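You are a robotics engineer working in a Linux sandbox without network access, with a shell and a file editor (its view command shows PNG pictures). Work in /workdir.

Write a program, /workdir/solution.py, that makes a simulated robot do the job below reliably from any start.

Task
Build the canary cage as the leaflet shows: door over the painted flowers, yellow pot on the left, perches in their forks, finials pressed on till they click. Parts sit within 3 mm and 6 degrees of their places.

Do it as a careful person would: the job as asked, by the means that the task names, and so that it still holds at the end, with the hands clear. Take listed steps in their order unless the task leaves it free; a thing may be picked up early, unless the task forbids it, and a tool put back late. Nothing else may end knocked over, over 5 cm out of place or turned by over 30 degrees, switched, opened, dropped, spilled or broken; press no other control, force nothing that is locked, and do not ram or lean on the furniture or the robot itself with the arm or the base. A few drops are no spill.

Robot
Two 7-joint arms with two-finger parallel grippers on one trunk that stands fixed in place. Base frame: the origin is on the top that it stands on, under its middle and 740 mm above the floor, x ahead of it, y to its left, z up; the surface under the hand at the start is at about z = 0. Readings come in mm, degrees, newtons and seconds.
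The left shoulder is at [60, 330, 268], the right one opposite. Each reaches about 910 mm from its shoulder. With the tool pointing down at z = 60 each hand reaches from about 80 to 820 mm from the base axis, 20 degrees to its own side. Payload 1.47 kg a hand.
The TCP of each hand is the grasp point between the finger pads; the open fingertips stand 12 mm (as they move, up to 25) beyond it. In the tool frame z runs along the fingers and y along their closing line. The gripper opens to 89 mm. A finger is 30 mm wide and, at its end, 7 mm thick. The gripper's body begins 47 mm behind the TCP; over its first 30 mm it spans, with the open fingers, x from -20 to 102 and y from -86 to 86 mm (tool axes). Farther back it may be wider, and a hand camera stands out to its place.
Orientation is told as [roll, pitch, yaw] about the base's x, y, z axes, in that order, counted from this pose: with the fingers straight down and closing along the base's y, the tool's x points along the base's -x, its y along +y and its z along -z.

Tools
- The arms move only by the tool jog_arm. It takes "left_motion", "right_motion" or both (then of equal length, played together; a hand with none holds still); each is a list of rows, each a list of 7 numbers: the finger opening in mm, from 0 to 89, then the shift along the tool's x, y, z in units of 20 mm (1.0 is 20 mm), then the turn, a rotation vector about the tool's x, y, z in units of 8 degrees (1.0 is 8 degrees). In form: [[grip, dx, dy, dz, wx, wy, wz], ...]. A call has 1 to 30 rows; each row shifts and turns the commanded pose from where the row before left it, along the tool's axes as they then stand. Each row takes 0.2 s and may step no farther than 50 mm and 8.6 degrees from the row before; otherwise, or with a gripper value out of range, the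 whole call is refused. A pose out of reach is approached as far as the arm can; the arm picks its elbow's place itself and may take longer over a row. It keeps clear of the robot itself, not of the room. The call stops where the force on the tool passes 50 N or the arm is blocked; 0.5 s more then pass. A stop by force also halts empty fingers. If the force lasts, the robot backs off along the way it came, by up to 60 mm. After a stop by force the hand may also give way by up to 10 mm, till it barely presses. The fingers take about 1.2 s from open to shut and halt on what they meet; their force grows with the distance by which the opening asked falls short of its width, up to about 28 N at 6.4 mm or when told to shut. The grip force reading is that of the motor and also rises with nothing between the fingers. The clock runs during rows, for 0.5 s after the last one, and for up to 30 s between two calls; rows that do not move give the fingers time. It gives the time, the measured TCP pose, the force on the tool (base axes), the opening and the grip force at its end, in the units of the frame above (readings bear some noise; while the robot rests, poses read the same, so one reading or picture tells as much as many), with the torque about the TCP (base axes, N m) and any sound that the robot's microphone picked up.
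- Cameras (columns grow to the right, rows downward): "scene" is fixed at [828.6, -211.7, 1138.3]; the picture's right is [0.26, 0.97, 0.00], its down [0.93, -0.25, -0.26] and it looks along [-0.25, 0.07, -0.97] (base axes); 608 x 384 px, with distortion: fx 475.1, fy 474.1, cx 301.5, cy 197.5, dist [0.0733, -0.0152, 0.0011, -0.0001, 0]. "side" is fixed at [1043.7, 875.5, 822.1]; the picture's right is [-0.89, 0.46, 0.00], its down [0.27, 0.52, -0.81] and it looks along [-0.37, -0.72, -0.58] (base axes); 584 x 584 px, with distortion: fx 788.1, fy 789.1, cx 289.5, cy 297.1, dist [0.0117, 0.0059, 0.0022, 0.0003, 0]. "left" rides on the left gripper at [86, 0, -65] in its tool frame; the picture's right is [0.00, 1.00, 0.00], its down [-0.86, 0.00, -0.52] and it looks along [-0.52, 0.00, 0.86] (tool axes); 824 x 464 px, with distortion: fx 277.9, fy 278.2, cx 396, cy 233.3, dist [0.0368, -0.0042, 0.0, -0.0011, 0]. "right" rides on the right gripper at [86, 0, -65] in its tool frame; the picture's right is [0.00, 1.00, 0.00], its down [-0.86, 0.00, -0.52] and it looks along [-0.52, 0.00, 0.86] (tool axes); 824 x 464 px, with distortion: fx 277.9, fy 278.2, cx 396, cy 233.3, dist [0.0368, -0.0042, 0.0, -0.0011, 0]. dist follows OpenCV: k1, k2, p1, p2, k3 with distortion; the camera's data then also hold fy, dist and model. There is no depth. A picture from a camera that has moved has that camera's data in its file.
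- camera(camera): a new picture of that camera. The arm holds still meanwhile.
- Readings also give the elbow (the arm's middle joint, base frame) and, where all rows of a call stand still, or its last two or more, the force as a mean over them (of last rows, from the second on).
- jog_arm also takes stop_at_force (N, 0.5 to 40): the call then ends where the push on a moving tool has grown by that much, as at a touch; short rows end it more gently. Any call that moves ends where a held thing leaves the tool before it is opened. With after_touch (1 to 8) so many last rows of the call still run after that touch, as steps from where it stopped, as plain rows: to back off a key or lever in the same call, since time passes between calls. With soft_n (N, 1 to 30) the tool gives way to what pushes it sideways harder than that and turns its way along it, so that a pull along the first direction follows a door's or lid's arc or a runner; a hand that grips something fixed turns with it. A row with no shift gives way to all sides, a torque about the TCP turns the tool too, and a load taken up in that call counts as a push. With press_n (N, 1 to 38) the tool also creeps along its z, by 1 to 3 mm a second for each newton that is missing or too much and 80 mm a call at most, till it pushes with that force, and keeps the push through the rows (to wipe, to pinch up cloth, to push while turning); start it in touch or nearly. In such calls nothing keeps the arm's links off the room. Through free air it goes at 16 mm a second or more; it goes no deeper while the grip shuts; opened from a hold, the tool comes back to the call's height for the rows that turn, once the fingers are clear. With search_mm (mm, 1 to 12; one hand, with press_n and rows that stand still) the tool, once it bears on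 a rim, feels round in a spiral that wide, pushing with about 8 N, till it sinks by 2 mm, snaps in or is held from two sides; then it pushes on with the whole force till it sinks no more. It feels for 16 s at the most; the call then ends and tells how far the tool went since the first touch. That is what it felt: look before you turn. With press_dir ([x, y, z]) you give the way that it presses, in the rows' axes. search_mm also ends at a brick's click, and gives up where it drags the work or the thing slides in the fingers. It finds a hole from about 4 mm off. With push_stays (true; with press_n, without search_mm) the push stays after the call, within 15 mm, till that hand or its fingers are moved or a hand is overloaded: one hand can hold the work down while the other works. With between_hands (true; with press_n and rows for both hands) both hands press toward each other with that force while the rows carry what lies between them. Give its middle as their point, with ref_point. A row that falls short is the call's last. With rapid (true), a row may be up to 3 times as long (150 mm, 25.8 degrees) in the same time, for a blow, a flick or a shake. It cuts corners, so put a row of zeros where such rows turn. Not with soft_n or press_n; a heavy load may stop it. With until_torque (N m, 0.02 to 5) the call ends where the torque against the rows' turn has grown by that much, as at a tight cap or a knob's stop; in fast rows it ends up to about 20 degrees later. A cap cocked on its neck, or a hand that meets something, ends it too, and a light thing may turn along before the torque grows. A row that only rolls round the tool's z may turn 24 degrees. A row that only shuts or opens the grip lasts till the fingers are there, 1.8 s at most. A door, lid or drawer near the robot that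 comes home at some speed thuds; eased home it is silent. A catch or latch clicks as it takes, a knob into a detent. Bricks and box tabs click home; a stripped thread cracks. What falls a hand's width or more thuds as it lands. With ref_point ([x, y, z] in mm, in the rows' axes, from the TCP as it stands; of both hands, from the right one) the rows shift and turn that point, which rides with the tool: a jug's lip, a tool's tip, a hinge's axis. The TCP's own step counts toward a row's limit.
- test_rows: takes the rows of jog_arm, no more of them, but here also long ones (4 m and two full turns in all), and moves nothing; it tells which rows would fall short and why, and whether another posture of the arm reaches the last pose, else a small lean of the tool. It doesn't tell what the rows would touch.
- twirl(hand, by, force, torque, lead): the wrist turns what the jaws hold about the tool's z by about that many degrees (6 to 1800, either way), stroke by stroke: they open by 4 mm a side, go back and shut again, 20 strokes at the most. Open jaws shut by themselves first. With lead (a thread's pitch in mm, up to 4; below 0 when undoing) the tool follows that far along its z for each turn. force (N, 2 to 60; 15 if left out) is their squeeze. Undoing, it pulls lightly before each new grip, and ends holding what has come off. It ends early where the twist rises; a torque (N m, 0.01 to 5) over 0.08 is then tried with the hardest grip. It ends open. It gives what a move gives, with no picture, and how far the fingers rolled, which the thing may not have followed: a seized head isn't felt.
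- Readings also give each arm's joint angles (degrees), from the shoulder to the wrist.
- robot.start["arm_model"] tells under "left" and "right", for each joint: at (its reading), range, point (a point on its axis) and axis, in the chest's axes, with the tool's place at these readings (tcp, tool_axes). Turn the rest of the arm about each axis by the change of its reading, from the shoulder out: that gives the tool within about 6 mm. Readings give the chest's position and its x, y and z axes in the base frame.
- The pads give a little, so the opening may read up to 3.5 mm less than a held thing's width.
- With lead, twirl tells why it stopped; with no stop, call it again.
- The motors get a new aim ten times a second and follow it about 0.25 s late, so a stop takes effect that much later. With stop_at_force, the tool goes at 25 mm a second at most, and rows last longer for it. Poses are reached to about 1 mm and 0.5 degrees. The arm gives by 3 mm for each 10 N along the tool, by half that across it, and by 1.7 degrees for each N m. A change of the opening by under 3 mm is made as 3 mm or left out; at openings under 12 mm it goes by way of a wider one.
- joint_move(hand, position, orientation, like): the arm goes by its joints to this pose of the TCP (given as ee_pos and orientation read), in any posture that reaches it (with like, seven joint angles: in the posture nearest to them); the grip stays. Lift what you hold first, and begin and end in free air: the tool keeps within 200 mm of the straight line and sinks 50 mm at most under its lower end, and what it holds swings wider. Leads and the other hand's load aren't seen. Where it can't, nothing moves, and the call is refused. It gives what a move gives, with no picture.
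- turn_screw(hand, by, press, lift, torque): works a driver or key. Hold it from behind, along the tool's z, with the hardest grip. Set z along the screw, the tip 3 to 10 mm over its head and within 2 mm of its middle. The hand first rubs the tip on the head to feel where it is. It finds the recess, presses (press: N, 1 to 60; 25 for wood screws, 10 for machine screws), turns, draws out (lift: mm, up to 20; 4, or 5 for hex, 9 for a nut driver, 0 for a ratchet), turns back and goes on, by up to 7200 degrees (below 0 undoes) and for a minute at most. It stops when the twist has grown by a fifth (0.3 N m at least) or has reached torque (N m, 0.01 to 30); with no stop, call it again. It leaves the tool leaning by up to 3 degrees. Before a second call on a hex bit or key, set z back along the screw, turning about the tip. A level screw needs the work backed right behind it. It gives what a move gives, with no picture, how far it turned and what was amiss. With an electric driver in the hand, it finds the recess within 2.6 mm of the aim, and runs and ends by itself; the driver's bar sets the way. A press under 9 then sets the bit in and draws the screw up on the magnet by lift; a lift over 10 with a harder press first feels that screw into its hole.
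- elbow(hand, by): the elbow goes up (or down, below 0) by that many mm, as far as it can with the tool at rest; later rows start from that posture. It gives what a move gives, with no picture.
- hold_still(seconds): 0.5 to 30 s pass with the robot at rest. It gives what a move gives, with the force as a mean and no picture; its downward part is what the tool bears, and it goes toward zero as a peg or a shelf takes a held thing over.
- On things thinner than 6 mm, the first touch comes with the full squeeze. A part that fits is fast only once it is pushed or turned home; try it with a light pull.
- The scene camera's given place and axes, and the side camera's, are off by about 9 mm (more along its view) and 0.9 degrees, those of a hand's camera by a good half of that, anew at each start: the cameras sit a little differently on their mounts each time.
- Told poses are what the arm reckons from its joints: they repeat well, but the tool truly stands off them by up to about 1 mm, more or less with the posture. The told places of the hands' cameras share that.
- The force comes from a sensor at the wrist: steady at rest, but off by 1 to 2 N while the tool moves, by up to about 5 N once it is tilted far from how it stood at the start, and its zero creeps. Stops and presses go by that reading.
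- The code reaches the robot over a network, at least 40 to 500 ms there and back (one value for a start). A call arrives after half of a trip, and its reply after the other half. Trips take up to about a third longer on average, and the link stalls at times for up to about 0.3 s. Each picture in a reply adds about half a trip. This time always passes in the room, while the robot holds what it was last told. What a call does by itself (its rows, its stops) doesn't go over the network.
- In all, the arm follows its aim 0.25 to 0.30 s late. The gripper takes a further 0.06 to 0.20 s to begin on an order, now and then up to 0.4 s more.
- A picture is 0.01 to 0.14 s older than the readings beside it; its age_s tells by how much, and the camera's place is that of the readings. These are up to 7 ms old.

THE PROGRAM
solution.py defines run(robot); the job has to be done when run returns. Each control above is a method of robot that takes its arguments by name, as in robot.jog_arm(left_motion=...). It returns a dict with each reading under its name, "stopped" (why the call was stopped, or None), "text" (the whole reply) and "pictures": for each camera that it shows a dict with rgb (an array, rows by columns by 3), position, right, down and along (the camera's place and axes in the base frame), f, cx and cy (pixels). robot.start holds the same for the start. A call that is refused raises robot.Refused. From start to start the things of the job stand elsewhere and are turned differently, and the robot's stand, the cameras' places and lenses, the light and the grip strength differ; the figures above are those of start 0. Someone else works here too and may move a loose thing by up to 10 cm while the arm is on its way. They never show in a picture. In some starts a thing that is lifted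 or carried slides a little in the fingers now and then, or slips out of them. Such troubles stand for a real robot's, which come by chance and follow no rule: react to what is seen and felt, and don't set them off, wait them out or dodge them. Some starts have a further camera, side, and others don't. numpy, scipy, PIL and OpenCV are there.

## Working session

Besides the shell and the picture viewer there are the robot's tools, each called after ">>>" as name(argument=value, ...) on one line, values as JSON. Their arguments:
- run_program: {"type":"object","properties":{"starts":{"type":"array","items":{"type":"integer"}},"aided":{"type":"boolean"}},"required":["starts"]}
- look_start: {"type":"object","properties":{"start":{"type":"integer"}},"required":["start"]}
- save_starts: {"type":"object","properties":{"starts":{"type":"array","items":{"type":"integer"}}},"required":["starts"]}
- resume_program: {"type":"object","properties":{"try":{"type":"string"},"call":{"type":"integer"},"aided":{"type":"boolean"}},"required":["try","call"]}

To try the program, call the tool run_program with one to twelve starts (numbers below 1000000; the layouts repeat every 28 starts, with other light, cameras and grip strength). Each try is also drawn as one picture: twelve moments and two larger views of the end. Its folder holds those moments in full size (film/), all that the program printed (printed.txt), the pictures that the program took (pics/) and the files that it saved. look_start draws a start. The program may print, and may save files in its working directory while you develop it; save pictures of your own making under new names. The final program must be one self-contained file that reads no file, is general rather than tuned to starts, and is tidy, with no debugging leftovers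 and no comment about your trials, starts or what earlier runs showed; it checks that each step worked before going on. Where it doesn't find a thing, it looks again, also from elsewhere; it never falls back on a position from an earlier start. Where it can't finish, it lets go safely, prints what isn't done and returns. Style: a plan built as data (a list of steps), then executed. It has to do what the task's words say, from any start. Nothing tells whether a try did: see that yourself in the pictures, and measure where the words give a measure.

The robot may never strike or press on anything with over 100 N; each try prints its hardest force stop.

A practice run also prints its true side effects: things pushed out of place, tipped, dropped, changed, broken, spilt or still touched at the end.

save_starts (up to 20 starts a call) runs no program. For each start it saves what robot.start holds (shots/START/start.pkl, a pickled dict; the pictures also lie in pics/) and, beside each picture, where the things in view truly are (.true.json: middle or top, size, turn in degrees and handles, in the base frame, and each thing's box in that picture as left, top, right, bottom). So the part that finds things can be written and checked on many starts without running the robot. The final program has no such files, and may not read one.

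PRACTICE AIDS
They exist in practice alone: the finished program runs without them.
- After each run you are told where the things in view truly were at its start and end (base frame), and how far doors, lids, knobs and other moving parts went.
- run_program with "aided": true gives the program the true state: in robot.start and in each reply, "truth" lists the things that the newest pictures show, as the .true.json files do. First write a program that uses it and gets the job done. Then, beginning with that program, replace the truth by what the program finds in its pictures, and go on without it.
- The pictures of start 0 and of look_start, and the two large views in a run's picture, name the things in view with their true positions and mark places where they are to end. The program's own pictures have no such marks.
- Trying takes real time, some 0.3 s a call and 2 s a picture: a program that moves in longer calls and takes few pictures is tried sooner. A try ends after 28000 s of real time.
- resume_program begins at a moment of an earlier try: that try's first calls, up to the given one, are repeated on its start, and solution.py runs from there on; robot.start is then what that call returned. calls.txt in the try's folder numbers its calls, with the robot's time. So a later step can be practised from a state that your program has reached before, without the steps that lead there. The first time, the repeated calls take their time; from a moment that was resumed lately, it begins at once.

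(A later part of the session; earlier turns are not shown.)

```bash
cd /workdir; cat src/c_arm.py; cat src/d_plan.py
```

```text
# ---------------------------------------------------------------------------------------- arms

UPPER_ARM, FOREARM, HAND = (52.5, 0, 293), (-77.5, 0, 342.5), (-76, 0, 246.8)
JOINT_LOW = np.array([-150, -70, -1, 43, -150, 14, -166])
JOINT_HIGH = np.array([150, 100, 1, 162, 150, 150, 166])
SAG = 30.0          # how far a carried part may slide down in the fingers unseen
HOP = np.array([40, 30, 30, 40, 60, 40, 100])      # longest step of each joint in one free move
# Spheres that cover the upper arm and the forearm, each in the frame of its link.
UPPER_SPHERES = np.array([(10, 0, 90, 68), (25, 0, 140, 70), (42, 0, 190, 62), (52, 0, 293, 72)])
FOREARM_SPHERES = np.array([(-40, 0, 70, 66), (-77, 0, 150, 55), (-77, 0, 250, 55), (-77, 0, 342, 68)])


class Kinematics:
    """One arm with its third joint at zero, which keeps the elbow up."""

    def __init__(self, shoulder):
        self.shoulder = np.array(shoulder, float)

    def links(self, q):
        """Poses of upper arm, forearm and tool."""
        upper = shift(*self.shoulder) @ turn(Z, q[..., 0]) @ turn(Y, q[..., 1]) @ turn(Z, q[..., 2])
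        fore = upper @ shift(*UPPER_ARM) @ turn(Y, q[..., 3])
        wrist = fore @ shift(*FOREARM) @ turn(Z, q[..., 4]) @ turn(Y, q[..., 5])
        return upper, fore, wrist @ shift(*HAND) @ turn(Z, q[..., 6] + 180)

    def tool(self, q):
        return self.links(q)[2]

    def joints(self, tools, slack=0.0):
        """Joint angles for tool poses, and whether each is well within reach."""
        one, two = norm(UPPER_ARM), norm(FOREARM)
        lean_one, lean_two = (np.arctan2(link[X], link[Z]) for link in (UPPER_ARM, FOREARM))
        axis = tools[..., :3, Z]
        flange = tools[..., :3, 3] - HAND[Z] * axis - self.shoulder
        forearm = unit(flange * (1, 1, 0))
        for _ in range(14):
            wrist = flange + HAND[X] * unit(forearm - axis * np.sum(forearm * axis, -1)[..., None])
            bend = np.arccos(np.clip((norm(wrist) ** 2 - one ** 2 - two ** 2) / (2 * one * two), -1, 1))
            swing = np.arctan2(wrist[..., Y], wrist[..., X])
            pitch = (np.arctan2(norm(wrist[..., :2]), wrist[..., Z]) - lean_one
                     - np.arctan2(two * np.sin(bend), one + two * np.cos(bend)))
            elbow = bend + lean_one - lean_two
            out = np.sin(pitch + elbow)
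            forearm = 0.2 * forearm + 0.8 * np.stack(
                [out * np.cos(swing), out * np.sin(swing), np.cos(pitch + elbow)], -1)
        fore = turn(Z, np.degrees(swing)) @ turn(Y, np.degrees(pitch + elbow))
        m = np.swapaxes(fore, -1, -2) @ tools @ turn(Z, 180)
        q = np.degrees(np.stack([
            swing, pitch, 0 * swing, elbow, np.arctan2(m[..., 1, 2], m[..., 0, 2]),
            np.arccos(np.clip(m[..., 2, 2], -1, 1)), np.arctan2(m[..., 2, 1], -m[..., 2, 0])], -1))
        reached = norm(self.tool(q)[..., :3, 3] - tools[..., :3, 3]) < 0.5
        return q, reached & np.all((q >= JOINT_LOW - slack) & (q <= JOINT_HIGH + slack), -1)

    def cover(self, q, hand_spheres):
        """Centres and radii of the spheres that cover the arm with its hand."""
        sets = UPPER_SPHERES, FOREARM_SPHERES, hand_spheres
        points = np.concatenate([apply(link, s[:, :3]) for link, s in zip(self.links(q), sets)], -2)
        return points, np.broadcast_to(np.concatenate([s[:, 3] for s in sets]), points.shape[:-1])

    def clearance(self, q, hand_spheres, solids):
        """Smallest gap between the solids and the arm with its hand, for each row of q."""
        points, radii = self.cover(q, hand_spheres)
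        gaps = points[..., Z] - radii
        for solid in solids:
            reach = np.abs(solid.pose[:3, :3]) @ solid.half + 30
            near = np.all(np.abs(points - solid.pose[:3, 3]) < reach + radii[..., None], -1)
            gaps[near] = np.minimum(gaps[near], distance_to([solid], points[near]) - radii[near])
        return gaps.min(-1)

    @staticmethod
    def strain(q):
        """A cost for postures that are stretched, twisted or near a singular wrist."""
        return ((np.maximum(66 - q[..., 3], 0) / 18) ** 2 + (np.maximum(35 - q[..., 5], 0) / 15) ** 2
                + (np.maximum(np.abs(q[..., 6]) - 130, 0) / 45) ** 2 + (q[..., 6] / 400) ** 2)

    def strain_at(self, tools):
        """The strain at each of some tool poses; it is infinite out of reach."""
        q, reached = self.joints(tools, slack=3)
        return np.where(reached, self.strain(q), np.inf)

    def climb(self, q, height):
        """Joint angles that lift the tool to a height, drawing it in where reach runs out."""
        tool, path = self.tool(q), [q]
        inward = unit((self.shoulder - tool[:3, 3]) * (1, 1, 0))
        while tool[Z, 3] < height - 1:
            draws = np.arange(0, 80, 6.0)[:, None] * inward + (0, 0, min(30, height - tool[Z, 3]))
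            options = shift(*draws.T) @ tool
            angles, reached = self.joints(options)
            reached &= np.abs(angles - path[-1]).max(1) < 45
            if not reached.any():
                break
            tool = options[reached.argmax()]
            path.append(angles[reached.argmax()])
        return path

    def fill(self, waypoints):
        """The way through some joint angles, in steps that fit into one row of motion."""
        path = [waypoints[0]]
        for a, b in zip(waypoints, waypoints[1:]):
            tools = self.tool(np.linspace(a, b, 13))
            travel = norm(np.diff(tools[:, :3, 3], axis=0)).max() * 12
            spin = max(norm(as_six(step)[3:]) for step in inv(tools[:-1]) @ tools[1:]) * 12
            count = int(np.ceil(max(travel / 32, spin / 7, np.abs(b - a).max() / 10)))
            path += list(np.linspace(a, b, count + 1)[1:])

    def route(self, start, goal, spheres, solids, sag=0.0, margin=14.0):
        """A clear way between two postures, as postures going up, across and down; or None."""
        def clear(waypoints, gap, hand=spheres):
            path = self.fill(waypoints)
            dense = np.vstack([path, (path[1:] + path[:-1]) / 2])
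            return self.clearance(dense, hand, solids).min() >= gap

        sagging = np.vstack([spheres, spheres + (*(-sag * self.tool(start)[Z, :3]), 0)]) if sag else spheres
        tight = np.minimum(self.clearance(np.array([start, goal]), spheres, solids) - 2, margin)
        lowest = min(self.tool(start)[Z, 3], self.tool(goal)[Z, 3])
        for height in np.arange(lowest, 520, 40):
            up, down = self.climb(start, height), self.climb(goal, height)[::-1]
            if not (clear(up, min(tight[0], 4)) and clear(down, min(tight[1], 4))):
                continue
            drawn_in = (up[-1] + down[0]) / 2
            drawn_in[[1, 3, 4, 5]] = -10, 85, 0, 105
            for across in ([up[-1], down[0]], [up[-1], drawn_in, down[0]]):
                if clear(across, margin, sagging):
                    return up, across, down
        return None


def between(start, goal, step, spin):
    """Poses along the straight way from start to goal, both included."""
    change = as_six(inv(start) @ goal)
    count = max(1, int(np.ceil(max(norm(change[:3]) / step, norm(change[3:]) / spin))))
    return np.array([start @ nudge(change * i / count) for i in range(count + 1)])


class Link:
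    """Makes the calls to the robot and keeps its newest readings."""

    def __init__(self, robot):
        self.robot, self.reading = robot, robot.start
        self.clicked = False        # whether something was heard to click home

    def call(self, control, **arguments):
        try:
            self.reading = getattr(self.robot, control)(**arguments)
        except self.robot.Refused as refusal:
            raise NoWay(f'the robot refused {control}: {refusal}') from None
        self.clicked |= bool(re.search('heard:.*(snap|click)', self.reading['text']))
        return self.reading

    def picture(self, camera):
        return self.robot.camera(camera=camera)['pictures'][camera]


class Arm(Kinematics):
    """One arm of the robot, with its gripper and its camera."""

    def __init__(self, link, side):
        start = link.robot.start
        super().__init__(np.add(start['arm_model'][side]['point'][0], start['chest position']))
        self.link, self.side = link, side
        self.aim, self.opening = self.pose, 89.0        # as last asked for
        self.correction = np.zeros(CAST.stop)       # of its camera
        self.load, self.held = None, 0.0    # the part in its fingers, and their opening on it
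        self.gripped = None                 # the pose in which the fingers took it
        sign = np.sign(self.shoulder[Y])
        self.mirror = np.array([-sign, 1, -sign, 1, -sign, 1, -sign])
        self.parking = from_above(320, 460 * sign, 430, 30 * sign)

    def read(self, name):
        return np.array(self.link.reading[f'{self.side}_{name}'], float)

    @property
    def pose(self):
        pose = shift(*self.read('ee_pos'))
        pose[:3, :3] = Rotation.from_euler('xyz', self.read('orientation'), degrees=True).as_matrix()
        return pose @ DOWN

    @property
    def pads(self):
        """The frame in which a held part may slide: between the pads, with its z as steep as can be."""
        pose = self.pose @ shift(z=16)
        return pose @ turn(Y, np.degrees(np.arctan2(-pose[Z, X], -pose[Z, Z])))

    @property
    def posture(self):
        return self.joints(self.pose)[0]

    @property
    def width(self):
        return float(self.read('grip_width'))

    @property
    def holding(self):
        return self.width > (2 * self.opening + self.held) / 3

    @property
    def spheres(self):
        if self.load is None:
            return gripper_spheres(self.width)
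        return loaded_spheres(self.load.model, self.load.local, self.width)

    def solids(self):
        """The arm as an obstacle for the other one."""
        return [Solid(shift(*centre), np.full(3, 0.9 * radius), True)
                for centre, radius in zip(*self.cover(self.posture, gripper_spheres(self.width)))]

    def look(self):
        self.link.call('hold_still', seconds=0.5)
        return View(self.link.picture(self.side), self.correction, self.pose, self.width)

    def move(self, control, aim, **arguments):
        """Makes a call that moves the arm to a pose; tells whether it was stopped on the way."""
        stopped = self.link.call(control, **arguments)['stopped']
        astray = norm((self.pose - aim)[:3, 3]) > 6
        self.aim = self.pose if stopped or astray or 'press_n' in arguments else aim
        if self.load is not None and not self.holding:
            raise Slipped(f'it slipped out of the {self.side} hand')
        if stopped and not {'stop_at_force', 'press_n'} & set(arguments):
            raise Trouble(f'the {self.side} arm was stopped: {stopped}')
        return bool(stopped)

    def follow(self, poses, **options):
        """Moves through poses, one row of motion for each; tells whether a touch ended that."""
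        for first in range(0, len(poses), 30):
            way = np.array([self.aim, *poses[first:first + 30]])
            rows = [[self.opening, *(as_six(step) / (20, 20, 20, 8, 8, 8)).tolist()]
                    for step in inv(way[:-1]) @ way[1:]]
            if self.move('jog_arm', way[-1], **{f'{self.side}_motion': rows}, **options):
                return True
        return False

    def glide(self, goal, step=25.0, guard=None):
        """Goes straight to a pose.  With a guard (N), a touch ends the move and True is returned."""
        poses = between(self.aim, goal, step, 5.0)[1:]
        if not self.joints(poses, slack=7)[1].all():
            raise NoWay(f'the {self.side} arm does not reach that far')
        return self.follow(poses, **({'stop_at_force': guard} if guard else {}))

    def carry(self, pose, step=25.0, guard=None):
        """Like glide, but to a pose of the part in the fingers."""
        return self.glide(pose @ inv(self.load.local), step, guard)

    def rise(self, height):
        self.follow(self.tool(self.fill(self.climb(self.posture, height))[1:]))

    def above(self, tool, rise):
        """The pose over another from which the hand comes down to that."""
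        posture, reached = self.joints(tool, slack=3)
        return self.tool(self.climb(posture, tool[Z, 3] + rise)[-1]) if reached else tool

    def grip(self, opening):
        opening = float(np.clip(opening, 0, 89))
        if opening != self.opening:
            self.opening = opening
            self.follow([self.aim] * 3)

    def swing(self, posture):
        """Goes to a posture by the joints, through free air."""
        pose = self.tool(posture)
        angles = Rotation.from_matrix((pose @ DOWN)[:3, :3]).as_euler('xyz', degrees=True)
        self.move('joint_move', pose, hand=self.side, position=pose[:3, 3].tolist(),
                  orientation=angles.tolist(), like=(posture * self.mirror).tolist())

    def travel(self, goal, solids):
        """Goes to a pose by a clear way."""
        posture, reached = self.joints(goal, slack=3)
        ways = (self.route(self.posture, posture, self.spheres, solids, sag)
                for sag in ((0,) if self.load is None else (SAG, 0)))
        way = reached and next(filter(None, ways), None)
        if not way:
            raise NoWay(f'the {self.side} arm has no clear way')
        up, across, down = way
        self.follow(self.tool(self.fill(up)[1:]))
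        for a, b in zip(across, across[1:]):
            hops = int(np.ceil(np.max(np.abs(b - a) / HOP)))
            for hop in np.linspace(a, b, hops + 1)[1:]:
                self.swing(hop)
        self.follow(self.tool(self.fill(down)[1:]))


# ------------------------------------------------------------------------------------ planning

BACK_OFF = 55.0         # how far the open hand stands off a grasp before and after it
LEG_COST = 3.0
ROLL_OPENING = 6.0      # fingertips this far apart keep a round part from getting away under them
MEETING_PLACE = 420, 0, 400     # where one hand passes a part to the other
REST_SPOTS = ((-132, -118), (135, 20), (135, -110), (130, 110))     # bare places of the kit board


@dataclass
class Seat:
    """A place for a part, and how the part goes in: straight down."""
    holder: Part
    local: np.ndarray
    depth: float                # it is home when it has sunk this far below the rim
    hover: float                # where it is measured, above home
    short: float = 0.0          # the fingers may have to let go this far above home
    asides: tuple = ((0, 0),)   # the hand stands off by one of these, in its x and y, to see it
    grooved: bool = False
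    final: bool = True

    @property
    def pose(self):
        return self.holder.pose @ self.local

    @property
    def entered(self):
        """The height above home under which the part has surely passed the rim."""
        return self.depth - min(5, (self.depth - self.short) / 2)


@dataclass
class Leg:
    """One carry: an arm takes the part, seen as lying at `source`, and puts it on a seat."""
    arm: object
    grasp: Grasp
    source: np.ndarray
    seat: Seat
    goal: np.ndarray
    cost: float     # of this carry and of those that have to follow it
    relay: object = None    # the leg of the other arm, if that takes the part over at `goal`


def stances(arm, model, pose, grasps, rise, solids):
    """How well an arm can hold a part at a pose, having come or going up by `rise`.

    Gives a cost for each grasp and each of the part's symmetries; it is infinite where the
    arm does not reach or the hand does not fit.
    """
    tools = pose @ model.symmetry @ np.array([g.tool for g in grasps])[:, None]
    cost = (angle_between(tools[..., :3, Z], np.array([0, 0, -1.0])) / 40) ** 2
    cost[cost > np.array([[2.4 if g.steady or model.round else 4.8] for g in grasps])] = np.inf
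    postures = []
    for poses in (shift(z=rise) @ tools, tools, tools @ shift(z=-BACK_OFF)):
        alive = np.isfinite(cost)
        q = np.zeros(cost.shape + (7,))
        q[alive], reached = arm.joints(poses[alive])
        cost[alive] += np.where(reached, arm.strain(q[alive]) / 2, np.inf)
        postures.append(q)
    lifted, at, backed = postures
    cost[np.maximum(np.abs(lifted - at), np.abs(backed - at)).max(-1) > 60] = np.inf
    openings = np.array([g.opening for g in grasps])[:, None]
    for opening in np.unique(openings):
        for q, tightness in ((at, 1.0), ((at + backed) / 2, 0.3), (backed, 0), (lifted, 0)):
            alive = np.isfinite(cost) & (openings == opening)
            gap = arm.clearance(q[alive], gripper_spheres(opening), solids)
            cost[alive] += np.where(gap > 0, tightness * np.exp(-np.maximum(gap, 0) / 2), np.inf)
    return cost


def loaded_spheres(model, in_hand, width):
    """The spheres of a hand that holds a part."""
    load = np.c_[apply(in_hand, model.spheres[:, :3]), model.spheres[:, 3]]
    return np.vstack([gripper_spheres(width), load])


def rest_seats(model, board, spot):
    """Ways to set a part down on the way, so that it can be taken anew."""
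    yaws = range(0, 360, 45)
    if model is POST:
        rests = [turn(Z, yaw) for yaw in yaws]
    elif model.round:
        lying = [rest for rest in model.rests if rest[Z, Z] < 0.5 and rest[Z, Z] > -0.5]
        rests = [rest for rest in model.rests if rest[Z, Z] > 0.5]
        rests += [turn(Z, yaw) @ rest for rest in lying for yaw in yaws]
    else:
        rests = []
    return [Seat(board, shift(*spot, MAT_TOP) @ rest, 0, 30, 3.5 * (model is FINIAL), final=False)
            for rest in rests]


def plan_leg(arms, part, seat, board, solids):
    """The first carry of the cheapest chain of up to three that brings a part to its seat, or None."""
    model, grasps = part.model, part.model.grasps
    own = np.array([g.cost for g in grasps])

    def table(pose, rise):
        return np.array([stances(arm, model, pose, grasps, rise, solids) for arm in arms])

    def putting(stop):
        costs = table(shift(z=stop.short) @ stop.pose, stop.hover - stop.short)
        if stop.final:
            costs[:, [not g.steady for g in grasps]] = np.inf
        return costs

    def carry(take, put):
        return take.min(2) + put.min(2) + own + LEG_COST

    def feasible(choices):
        """The cheapest of (cost of the rest, seat, table) that has a clear way through the air."""
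        totals = np.array([carry(here, put) + rest for rest, _, put in choices])
        for index in np.argsort(totals, axis=None)[:12]:
            c, a, g = np.unravel_index(index, totals.shape)
            if np.isfinite(totals[c, a, g]):
                _, stop, put = choices[c]
                leg = Leg(arms[a], grasps[g], part.pose @ model.symmetry[here[a, g].argmin()],
                          stop, stop.pose @ model.symmetry[put[a, g].argmin()], totals[c, a, g])
                ends = np.array([shift(z=model.lift) @ leg.source, shift(z=stop.hover) @ leg.goal])
                start, end = leg.arm.joints(ends @ leg.grasp.tool)[0]
                spheres = loaded_spheres(model, inv(leg.grasp.tool), leg.grasp.width)
                if leg.arm.route(start, end, spheres, solids) is not None:
                    return leg
        return None

    here, home = table(part.pose, model.lift), putting(seat)
    direct = feasible([(0.0, seat, home)])
    if (direct and direct.cost < 2 * LEG_COST + 2) or np.isinf(here).all() or np.isinf(home).all():
        return direct
    for spot in REST_SPOTS:
        stops = [stop for stop in rest_seats(model, board, spot) if is_free(model, stop.pose, solids)]
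        puts = [putting(stop) for stop in stops]
        takes = [table(stop.pose, model.lift) for stop in stops]
        last = [carry(take, home).min() for take in takes]
        rest = [min(least, min(carry(take, put).min() + more for put, more in zip(puts, last)))
                for take, least in zip(takes, last)]
        leg = stops and feasible(list(zip(rest, stops, puts)))
        if leg:
            return direct if direct and direct.cost < leg.cost else leg
    return direct or (None if model.round else plan_relay(arms, part, seat, here[..., 0] + own, home, solids))


def meeting(arms, model, grasps, solids):
    """The best pose in mid air in which two arms can both hold a part, with its cost."""
    tools = np.array([grasp.tool for grasp in grasps])
    one, two = tools[:, :3, Z]
    frame = shift(*tools[:, :3, 3].mean(0))
    frame[:3, Y], frame[:3, Z] = unit(two - one) * np.sign(arms[0].shoulder[Y]), -unit(one + two)
    frame[:3, X] = np.cross(frame[:3, Y], frame[:3, Z])
    yaw, pitch, roll = grid((-30, 0, 30), (-30, 0), (-20, 0, 20)).T
    poses = shift(*MEETING_PLACE) @ turn(Z, yaw) @ turn(Y, pitch) @ turn(X, roll) @ inv(frame)
    costs = sum(arm.strain_at(poses @ tool @ shift(z=back))
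                for arm, tool in zip(arms, tools) for back in (0, -BACK_OFF)) / 2
    costs[[distance_to(solids, apply(pose, model.spheres[:, :3])).min() < 30 for pose in poses]] = np.inf
    return poses[costs.argmin()], costs.min()


def plan_relay(arms, part, seat, taking, home, solids):
    """Legs that pass a fallen part from hand to hand, once or twice, till it is held rightly; or None."""
    model, grasps = part.model, part.model.grasps
    own, tools = np.array([g.cost for g in grasps]), np.array([g.tool for g in grasps])
    hands = [gripper_spheres(g.opening) for g in grasps]
    hands = [(apply(tool, hand[:, :3]), hand[:, 3]) for tool, hand in zip(tools, hands)]

    @cache
    def passing(a, g, h):
        """The pose and the cost at which arm a with grasp g hands the part to grasp h."""
        (these, radii), (those, others) = hands[g], hands[h]
        gap = (norm(these[:, None] - those) - radii[:, None] - others).min()
        if gap < 12 or grasps[h].opening < grasps[h].width + 7 or not 40 < angle_between(*tools[[g, h], :3, Z]) < 140:
            return None, np.inf
        pose, cost = meeting((arms[a], arms[1 - a]), model, (grasps[g], grasps[h]), solids)
        return pose, cost + 20 / gap + own[h] + LEG_COST

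    def cheapest(costs, count):
        return [g for g in np.argsort(costs)[:count] if np.isfinite(costs[g])]

    chains = [(taking[a, g] + LEG_COST, a, [g], [part.pose]) for a in (0, 1) for g in cheapest(taking[a], 10)]
    for _ in range(2):
        longer = []
        for cost, a, held, poses in chains:
            for h in cheapest(own + np.minimum(home[1 - a].min(1), 3), 60):
                pose, more = passing(a, held[-1], h)
                if np.isfinite(more):
                    longer.append((cost + more, 1 - a, held + [h], poses + [pose]))
        chains = sorted(longer, key=lambda chain: chain[0])[:12]
        cost, a, held, poses = min(longer, key=lambda chain: chain[0] + home[chain[1], chain[2][-1]].min(),
                                   default=(np.inf, 0, [0], []))
        if np.isfinite(cost + home[a, held[-1]].min()):
            leg, goal = None, seat.pose @ model.symmetry[home[a, held[-1]].argmin()]
            for g, source in zip(held[::-1], poses[::-1]):
                leg, goal, a = Leg(arms[a], grasps[g], source, seat, goal, cost, leg), source, 1 - a
            return leg
    return None


def plan_pushes(arms, pose, solids):
    """Arms and tool poses that put the shut fingertips on top of a finial; the best come first."""
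    pushes = [pinch(from_above(0, 0, 29, 0, tilt), 0, 0, (tilt / 15) ** 2) for tilt in range(-30, 31, 10)]
    options = []
    for arm in arms:
        tools = pose @ FINIAL.symmetry @ np.array([push.tool for push in pushes])[:, None]
        costs = stances(arm, FINIAL, pose, pushes, 30, solids) + [[push.cost] for push in pushes]
        costs += norm(arm.joints(tools)[0] - arm.posture) / 100
        options += [(cost, arm, tool) for cost, tool in zip(costs.ravel(), tools.reshape(-1, 4, 4))
                    if np.isfinite(cost)]
    return [option[1:] for option in sorted(options, key=lambda option: option[0])]


def rolling_ways(part, solids):
    """Ways along which a round, lying part can be rolled into the open; the best come first."""
    skin, axis = apply(part.pose, part.model.skin), part.pose[:3, Z]
    beside = [solid for solid in solids if solid.skin()[:, Z].max() > part.bottom + 4]
    least, options = min(distance_to(beside, skin).min(), 0) - 1, []
    for length in (20, -20, 35, -35, 60, -60) if part.model.round and abs(axis[Z]) < 0.3 else ():
        way = length * unit(np.cross(axis, (0, 0, 1)))
        gaps = distance_to(beside, skin + np.linspace(0.2, 1, 5)[:, None, None] * way).min(1)
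        if gaps.min() > least:
            options.append((abs(length) + 0.3 * way[X] - 2 * min(gaps[-1], 16), way))
    return [way for _, way in sorted(options, key=lambda option: option[0])]


def plan_roll(arms, part, solids):
    """An arm, a tool pose and a way by which fingertips roll a part to where it can be gripped."""
    model, hand = part.model, gripper_spheres(ROLL_OPENING)
    skin = apply(part.pose, model.skin)
    yaw, pitch, roll = grid(range(0, 360, 10), (0, -15, -30, 15), (0, -12, 12)).T
    tools = (from_above(*skin[skin[:, Z] > skin[:, Z].max() - 0.5].mean(0), yaw, pitch) @ turn(X, roll)
             @ shift(12 * np.sign(pitch), 0, -fingertip(ROLL_OPENING) - np.abs(roll) / 6))
    awkward = (roll / 12) ** 2 + (pitch / 15) ** 2 + 8 * np.abs(tools[:, :3, Y] @ part.pose[:3, Z])
    for way in rolling_ways(part, solids):
        there = shift(*way) @ part.pose
        if all(np.isinf(stances(arm, model, there, model.grasps, model.lift, solids)).all() for arm in arms):
            continue
        path = np.vstack([np.linspace(0 * way, way, 4), (0, 0, 30), way + (0, 0, 30)])
        for arm in sorted(arms, key=lambda arm: norm(part.middle - arm.shoulder)):
            q, reached = arm.joints(shift(*path.T) @ tools[:, None])
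            fits = reached.all(1) & (np.ptp(q, axis=1).max(1) < 60) & (arm.clearance(q, hand, solids).min(1) > 0)
            if fits.any():
                return arm, tools[np.where(fits, awkward + arm.strain(q).max(1), np.inf).argmin()], way
    raise Trouble(f'no grasp brings the {part.name} to its place')


def is_free(model, pose, solids):
    """Whether a part could stand at a pose with room round it."""
    points = apply(pose, model.spheres[:, :3])
    points[:, Z] = np.maximum(points[:, Z], MAT_TOP + 9)
    beside = [s for s in solids if s.pose[Z, 3] + s.half[Z] > MAT_TOP + 2]
    return np.all(distance_to(beside, points) > model.spheres[:, 3] + 6)


def viewpoints(arm, points, distances, solids, screens, gap, normal=None):
    """Tool poses from which the hand's camera looks at the points, with its rays and their costs.

    It is to look from above, or else along the normal of a face.
    """
    sight = np.array([-np.sin(np.radians(22)), 0, np.cos(np.radians(22))])
    pitches = (-15, 0, 20, 35) if normal is None else (-50, -35, -20, 0)
    rows = grid(range(0, 360, 20), pitches, (-20, 0, 20), distances)
    yaw, pitch, roll, distance = rows.T
    back = -EYE[:3, 3] - distance[:, None] * sight
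    tools = from_above(*points.mean(0), yaw, pitch) @ turn(X, roll) @ shift(*back.T)
    q, reached = arm.joints(tools)
    reached[reached] = arm.clearance(q[reached], arm.spheres, solids) > gap
    tools, q, rows = tools[reached], q[reached], rows[reached]
    rays = tools[:, :3, :3] @ sight
    hidden = [hidden_by(screens, points, (tool @ EYE)[:3, 3]).mean() for tool in tools]
    aslant = np.degrees(np.arccos(np.abs(rays[:, Z] if normal is None else rays @ normal).clip(0, 1)))
    cost = (arm.strain(q) + 8 * np.array(hidden) + 3 * (rows[:, 3] / distances[0] - 1)
            + (rows[:, 2] / 30) ** 2 + (rows[:, 1] / 45) ** 2 + norm(q - arm.posture) / 200
            + (aslant / (35 if normal is None else 22)) ** 2)
    return tools, rays, cost
```

```bash
cd /workdir; cat src/e_look.py
```

```text
# ------------------------------------------------------------------------------- finding things

SEEN = 0.42             # least support for a fit of something whose place is about known
ON_TABLE = (4, 4, 0.5, 0.2, 0.2, 2)     # how far the pose of a big, flat thing may be off
IN_RACK = (1.5, 1.5, 0.5, 1.8, 0.7, 1)  # and that of a part in its rack
FINIALS = [f'finial {i + 1}' for i in range(4)]


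class Room:
    """What the robot knows of the things round it, and its ways of finding them."""

    def __init__(self, robot):
        self.link = Link(robot)
        self.arms = [Arm(self.link, side) for side in ('left', 'right')]
        models = {'leaflet': leaflet_model(), 'base': base_model(), 'board': board_model(),
                  'mat': mat_model(), 'roof': roof_model(), 'tray': tray_model(),
                  'yellow pot': pot_model('yellow'), 'blue pot': pot_model('blue'),
                  **{name: model for name, model, _ in RACKED}, **dict.fromkeys(FINIALS, FINIAL)}
        self.parts = {name: Part(name, model) for name, model in models.items()}
        self.base, self.board, self.mat = (self.parts[name] for name in ('base', 'board', 'mat'))
        self.scene_correction = np.zeros(CAST.stop)
        self.waiting = None     # an arm that holds a part out while the other one moves

    @property
    def fence(self):
        """The wall, which stands beyond the mat as seen from the kit board."""
        outward = self.mat.middle - self.board.middle
        edge = flat(*self.mat.middle[:2], 0, np.degrees(np.arctan2(outward[Y], outward[X])))
        return [box(200, 2000, 0, 1000, x=390).moved(edge)]

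    def screens(self, *but):
        """The solids that hide things, without those of some parts."""
        solids = [solid for part in self.parts.values() if part.known and part not in but
                  for solid in part.solids(opaque=True)]
        return solids + self.waiting.solids() if self.waiting else solids

    def obstacles(self, *but):
        """The solids that the arms must keep clear of."""
        loads = [arm.load for arm in self.arms if arm is not self.waiting]
        solids = [solid for part in self.parts.values()
                  if part.known and part not in (*but, *loads) for solid in part.solids()]
        solids += self.waiting.solids() if self.waiting else []
        return solids + self.fence if self.mat.known else solids

    def nearest_arm(self, point):
        return min(self.arms, key=lambda arm: norm(point - arm.shoulder))

    def park(self, *arms):
        for arm in arms:
            if arm is not self.waiting and norm(as_six(inv(arm.parking) @ arm.pose)) > 10:
                arm.travel(arm.parking, self.obstacles())

    def move(self, arm, tool):
        """Brings one hand to a pose, with the other out of the way."""
        self.park(*[other for other in self.arms if other is not arm])
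        arm.travel(tool, self.obstacles())

    @contextmanager
    def held_out(self, arm):
        """Lets an arm wait with its part while the other, which is given, moves; then parks that one."""
        self.waiting = arm
        try:
            yield next(other for other in self.arms if other is not arm)
        finally:
            self.park(*self.arms)
            self.waiting = None

    def tour(self, arm, points, distances, count, but=(), apart=35.0, gap=25.0, normal=None):
        """Looks at some points from several sides; yields each view while the hand is there."""
        tools, rays, cost = viewpoints(
            arm, points, distances, self.obstacles(), self.screens(*but), gap, normal)
        novelty = np.full(len(tools), apart)
        for _ in range(count + 4):
            if count == 0 or not np.isfinite(cost).any():
                return
            best = np.argmin(cost - novelty / 7)
            try:
                self.move(arm, tools[best])
            except NoWay:
                cost[norm(tools[:, :3, 3] - tools[best, :3, 3]) < 50] = np.inf
                continue
            spin = angle_between(tools[:, :3, X], tools[best, :3, X]) * (apart > 45)
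            novelty = np.minimum(novelty, angle_between(rays, rays[best]) + spin / 2)
            count -= 1
            yield arm.look()

    def scene(self):
        self.park(*self.arms)
        return View(self.link.picture('scene'), self.scene_correction)

    def raise_arms(self):
        """Takes the hands straight up and aside, so that the scene camera sees the table."""
        for arm in self.arms:
            pose = arm.pose
            pose[Z, 3] = max(pose[Z, 3], arm.parking[Z, 3])
            arm.follow(between(arm.aim, pose, 30, 5)[1:])
            arm.swing(arm.joints(arm.parking)[0])

    def spot(self, part, views):
        """The pose at which a big thing is best seen from afar."""
        found = detect(views, part.model, [], count=4)
        if not found or found[0][0] < 0.3:
            raise Trouble(f'the {part.name} is not to be seen')
        return found[0][1]

    def find_big_things(self):
        """Finds the roof, the base, the kit board, the mat and the leaflet from afar."""
        views = [self.scene()]
        for part in (self.parts['roof'], self.base, self.board):
            part.pose = fit(views, part.model, self.spot(part, views), self.screens(part), ON_TABLE).pose
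        for name, _, local in RACKED:
            self.parts[name].put(self.board.pose @ local, self.board)
        self.scene_correction[CAST] += colour_cast(views, self.base.middle, self.screens())
        views = [self.scene()]
        self.find_leaflet(views)
        self.find_mat(views)

    def find_leaflet(self, views):
        """Finds the leaflet, whose colours alone don't tell which way it faces."""
        leaflet = self.parts['leaflet']
        fits = [fit(views, leaflet.model, pose, self.screens(leaflet), (25, 25, 1, 0.3, 0.3, 7))
                for _, pose in detect(views, leaflet.model, [], count=3)]
        if not fits:
            raise Trouble('the leaflet is not to be seen')
        leaflet.pose = max(fits, key=lambda found: found.support + likeness(views, leaflet.model, found.pose)).pose

    def find_mat(self, views):
        """Finds the mat, most of which may be covered: by the roof at one end, or anyhow."""
        mat, roof = self.mat, self.parts['roof']
        poses = [roof.pose @ flat(0, y, 0, 90) for y in (-75, 75) if roof.holder is None]
        poses += [pose for _, pose in detect(views, mat.model, [], (mat if mat.known else roof).middle, 200)]
        mat.pose = self.measure(mat, views, (6, 6, 0.5, 0.2, 0.2, 3), poses + [mat.local] * mat.known).pose

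    def calibrate_cameras(self):
        """Calibrates each hand's camera on the base, and shifts the scene camera to agree."""
        from_afar = self.base.pose
        for arm in self.arms:
            for _ in range(3):
                sockets = apply(self.base.pose, corners(210, 140, BASE_TOP + 1))
                views = list(self.tour(arm, sockets, (260, 320, 380), 5, [self.base], 90.0, 40.0))
                if len(views) < 3:
                    raise Trouble(f'the {arm.side} hand gets no view of the base')
                correction, pose, misfit = calibrate(views, self.base)
                if misfit < 0.3:
                    break
                self.find_big_things()
            else:
                raise Trouble(f'the {arm.side} camera could not be calibrated')
            arm.correction[GEOMETRY], self.base.pose = correction, pose
            arm.correction[CAST] += colour_cast(views, self.base.middle, self.screens())
        error = (self.base.pose - from_afar)[:3, 3]
        for name in ('leaflet', 'roof', 'board', 'mat'):
            self.parts[name].pose = shift(*error) @ self.parts[name].pose
        self.scene_correction[:3] += self.scene().told[:3, :3].T @ error

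    def find_front(self):
        """Turns the base's frame so that the painted flowers are on its -y side."""
        options = []
        for arm, twin in itertools.product(self.arms, self.base.pose @ HALF_TURN):
            points = apply(twin, grid((-75, -28, 0, 28, 75), [-91], (13, 23)))
            tools, rays, cost = viewpoints(arm, points, (220, 280, 340), self.obstacles(), self.screens(), 25)
            cost = cost + 40 * np.maximum(0.45 - rays @ twin[:3, Y], 0)
            options += [(cost[i], arm, tools[i], twin) for i in np.argsort(cost)[:4]]
        for _, arm, tool, twin in sorted(options, key=lambda option: option[0]):
            try:
                self.move(arm, tool)
            except NoWay:
                continue
            view = arm.look()
            twin = fit([view], self.base.model, twin, self.screens(self.base), ON_TABLE).pose
            contrast = flower_contrast(view, twin, self.screens(self.base))
            if contrast is not None and not 0.3 < contrast < 0.7:
                self.base.pose = twin if contrast > 0.5 else twin @ turn(Z, 180)
                return
        raise Trouble('the painted flowers are not to be seen')

    def measure(self, top, views, spread, poses):
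        """The best fit of a thing together with the tall ones that ride on it, from some poses."""
        riders = [part for part in self.parts.values() if part.holder is top
                  and (top is not self.base or part.model is POST or part.name == 'roof')]
        fits = [fit(views, top.model, levelled(pose), self.screens(top, *riders), spread,
                    riders=[(part.model, part.local) for part in riders]) for pose in poses]
        return best_of(views, top.model, fits)

    def find_again(self, top):
        """Finds the base or the kit board, which may have been shifted with all that is on it."""
        view, roof, poses = self.scene(), self.parts['roof'], [top.pose]
        sign, grounds = (roof, (POST_TOP,)) if roof.holder is top else (top, ())
        for _, pose in detect([view], sign.model, [], top.middle, 150, 2, grounds)[:3]:
            poses.append(nearest_twin(top.model, pose, top.pose))
        top.pose = self.measure(top, [view], ON_TABLE, poses).pose
        arm = min(self.arms, key=lambda arm: (arm.load is not None, norm(top.middle - arm.shoulder)))
        views = list(self.tour(arm, top.middle + grid((-60, 60), (-60, 60), [0]), (330, 400), 2, [top]))
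        found = self.measure(top, views, ON_TABLE, [top.pose])
        if found.support < SEEN:
            raise Lost(f'the {top.name} is not to be found')
        top.pose = found.pose

    def survey(self, top, names):
        """Measures the kit board or the mat from close by, and finds what lies loose on it."""
        arm, views = self.nearest_arm(top.middle), []
        for _ in range(2):
            middle = top.middle
            outward = unit((middle - arm.shoulder) * (1, 1, 0))
            points = middle + 100 * outward + grid((-60, 60), (-60, 60), [10])
            views = list(self.tour(arm, points, (300, 360), 2))
            if top is self.mat:
                self.find_mat(views)
            top.pose = self.measure(top, views, ON_TABLE, [top.pose]).pose
            if norm(top.middle - middle) < 40:
                break
        parts = [self.parts[name] for name in names]
        for part in parts:
            if not (part.known and self.recognise(part, views, part.middle, 40, [part.pose])):
                part.lose()
                self.recognise(part, views, top.middle, 260)
        for part in parts:
            if not part.known:
                self.locate(part)

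    def alike(self, part):
        """The other known things that have a part's colour."""
        return [other for other in self.parts.values()
                if other.known and other is not part and part.model.colours[0] in other.model.colours]

    def masked(self, part, views):
        """Views in which a part stands out from the known things of its colour."""
        solids = [solid for other in self.alike(part) 
                  for solid in other.solids(opaque=True)[other.model.plinth:]]
        return [view.without(solids) for view in views]

    def recognise(self, part, views, near, radius, guesses=()):
        """Looks for a part in some pictures, and notes its pose if it is there."""
        model = part.model
        by_cage = distance_to(self.base.solids(), near * (1, 1, 0)) < radius
        grounds = (TRAY_FLOOR, BASE_TOP) if by_cage else ()
        for score, found in views and recognise(self.masked(part, views), model, self.screens(part),
                                                near, radius, grounds, guesses, part.trace):
            middle = apply(found.pose, model.middle[None])[0]
            if score > model.sure and all(norm(middle - other.middle) > 14 for other in self.alike(part)):
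                part.put(found.pose)
                return True
        return False

    def inspect(self, part, near, radius, guesses=()):
        """Looks for a part near a place, from several sides."""
        model = part.model
        reach = max(1.1 * model.size, np.clip(2.6 * radius, 170, 360)) * np.array([1, 1.3, 1.6])
        count = (2 if radius < 100 else 3) + (model.colours == ('wood',)) * (1 if radius < 100 else 2)
        points = near + grid((-8, 8), (-8, 8), [5])
        views = list(self.tour(self.nearest_arm(near), points, reach, count, [part]))
        if model is FINIAL:
            found = self.measure(self.mat, views, (1.5, 1.5, 0.3, 0.1, 0.1, 0.4), [self.mat.pose])
            self.mat.pose = found.pose if found.support > SEEN else self.mat.pose
        self.check_racks(part, views)
        return self.recognise(part, views, near, radius, guesses)

    def check_racks(self, fallen, views):
        """Measures the racked parts, which a fallen one may have pushed aslant."""
        for part in self.alike(fallen):
            if part.holder is self.board:
                found = max((fit(views, part.model, pose, self.screens(part), IN_RACK, pose)
                             for pose in part.pose @ turn(X, np.array([0, -3.5, 3.5]))),
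                            key=lambda found: found.support)
                part.pose = found.pose if found.support > SEEN - 0.05 and found.count > 60 else part.pose

    def haunts(self, part):
        """Places at which to look for a lost part, each with a radius; the likeliest come first."""
        if part.known:
            yield part.middle, max(15, part.model.size / 4)
        if part.trace is not None:
            yield np.r_[apply(part.trace, part.model.middle[None])[0, :2], BASE_TOP], 140
        tried = []
        for score, pose in detect(self.masked(part, [self.scene()]), part.model, self.screens(), count=3):
            place = apply(pose, part.model.middle[None])[0]
            if score > 0.25 and len(tried) < 3 and all(norm(place - other) > 30 for other in tried):
                tried.append(place)
                yield place, 45
        along = self.mat.middle - self.board.middle
        for share, out in grid((0, 1, 0.5, -0.2, 1.2), (110, -60, -230)):
            yield self.board.middle + share * along + out * unit(np.cross((0, 0, 1), along)), 200

    def locate(self, part, guesses=()):
        """Finds a part: where it last was, then round there, then anywhere on the table."""
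        for place, radius in self.haunts(part):
            if self.inspect(part, place, radius, [*guesses, part.pose] if part.known else guesses):
                close = norm(part.middle - place) < 15 and radius <= max(15, part.model.size / 4)
                if close or self.inspect(part, part.middle, 15, [part.pose]):
                    return
            part.lose()
        raise Lost(f'the {part.name} is not to be found')
```

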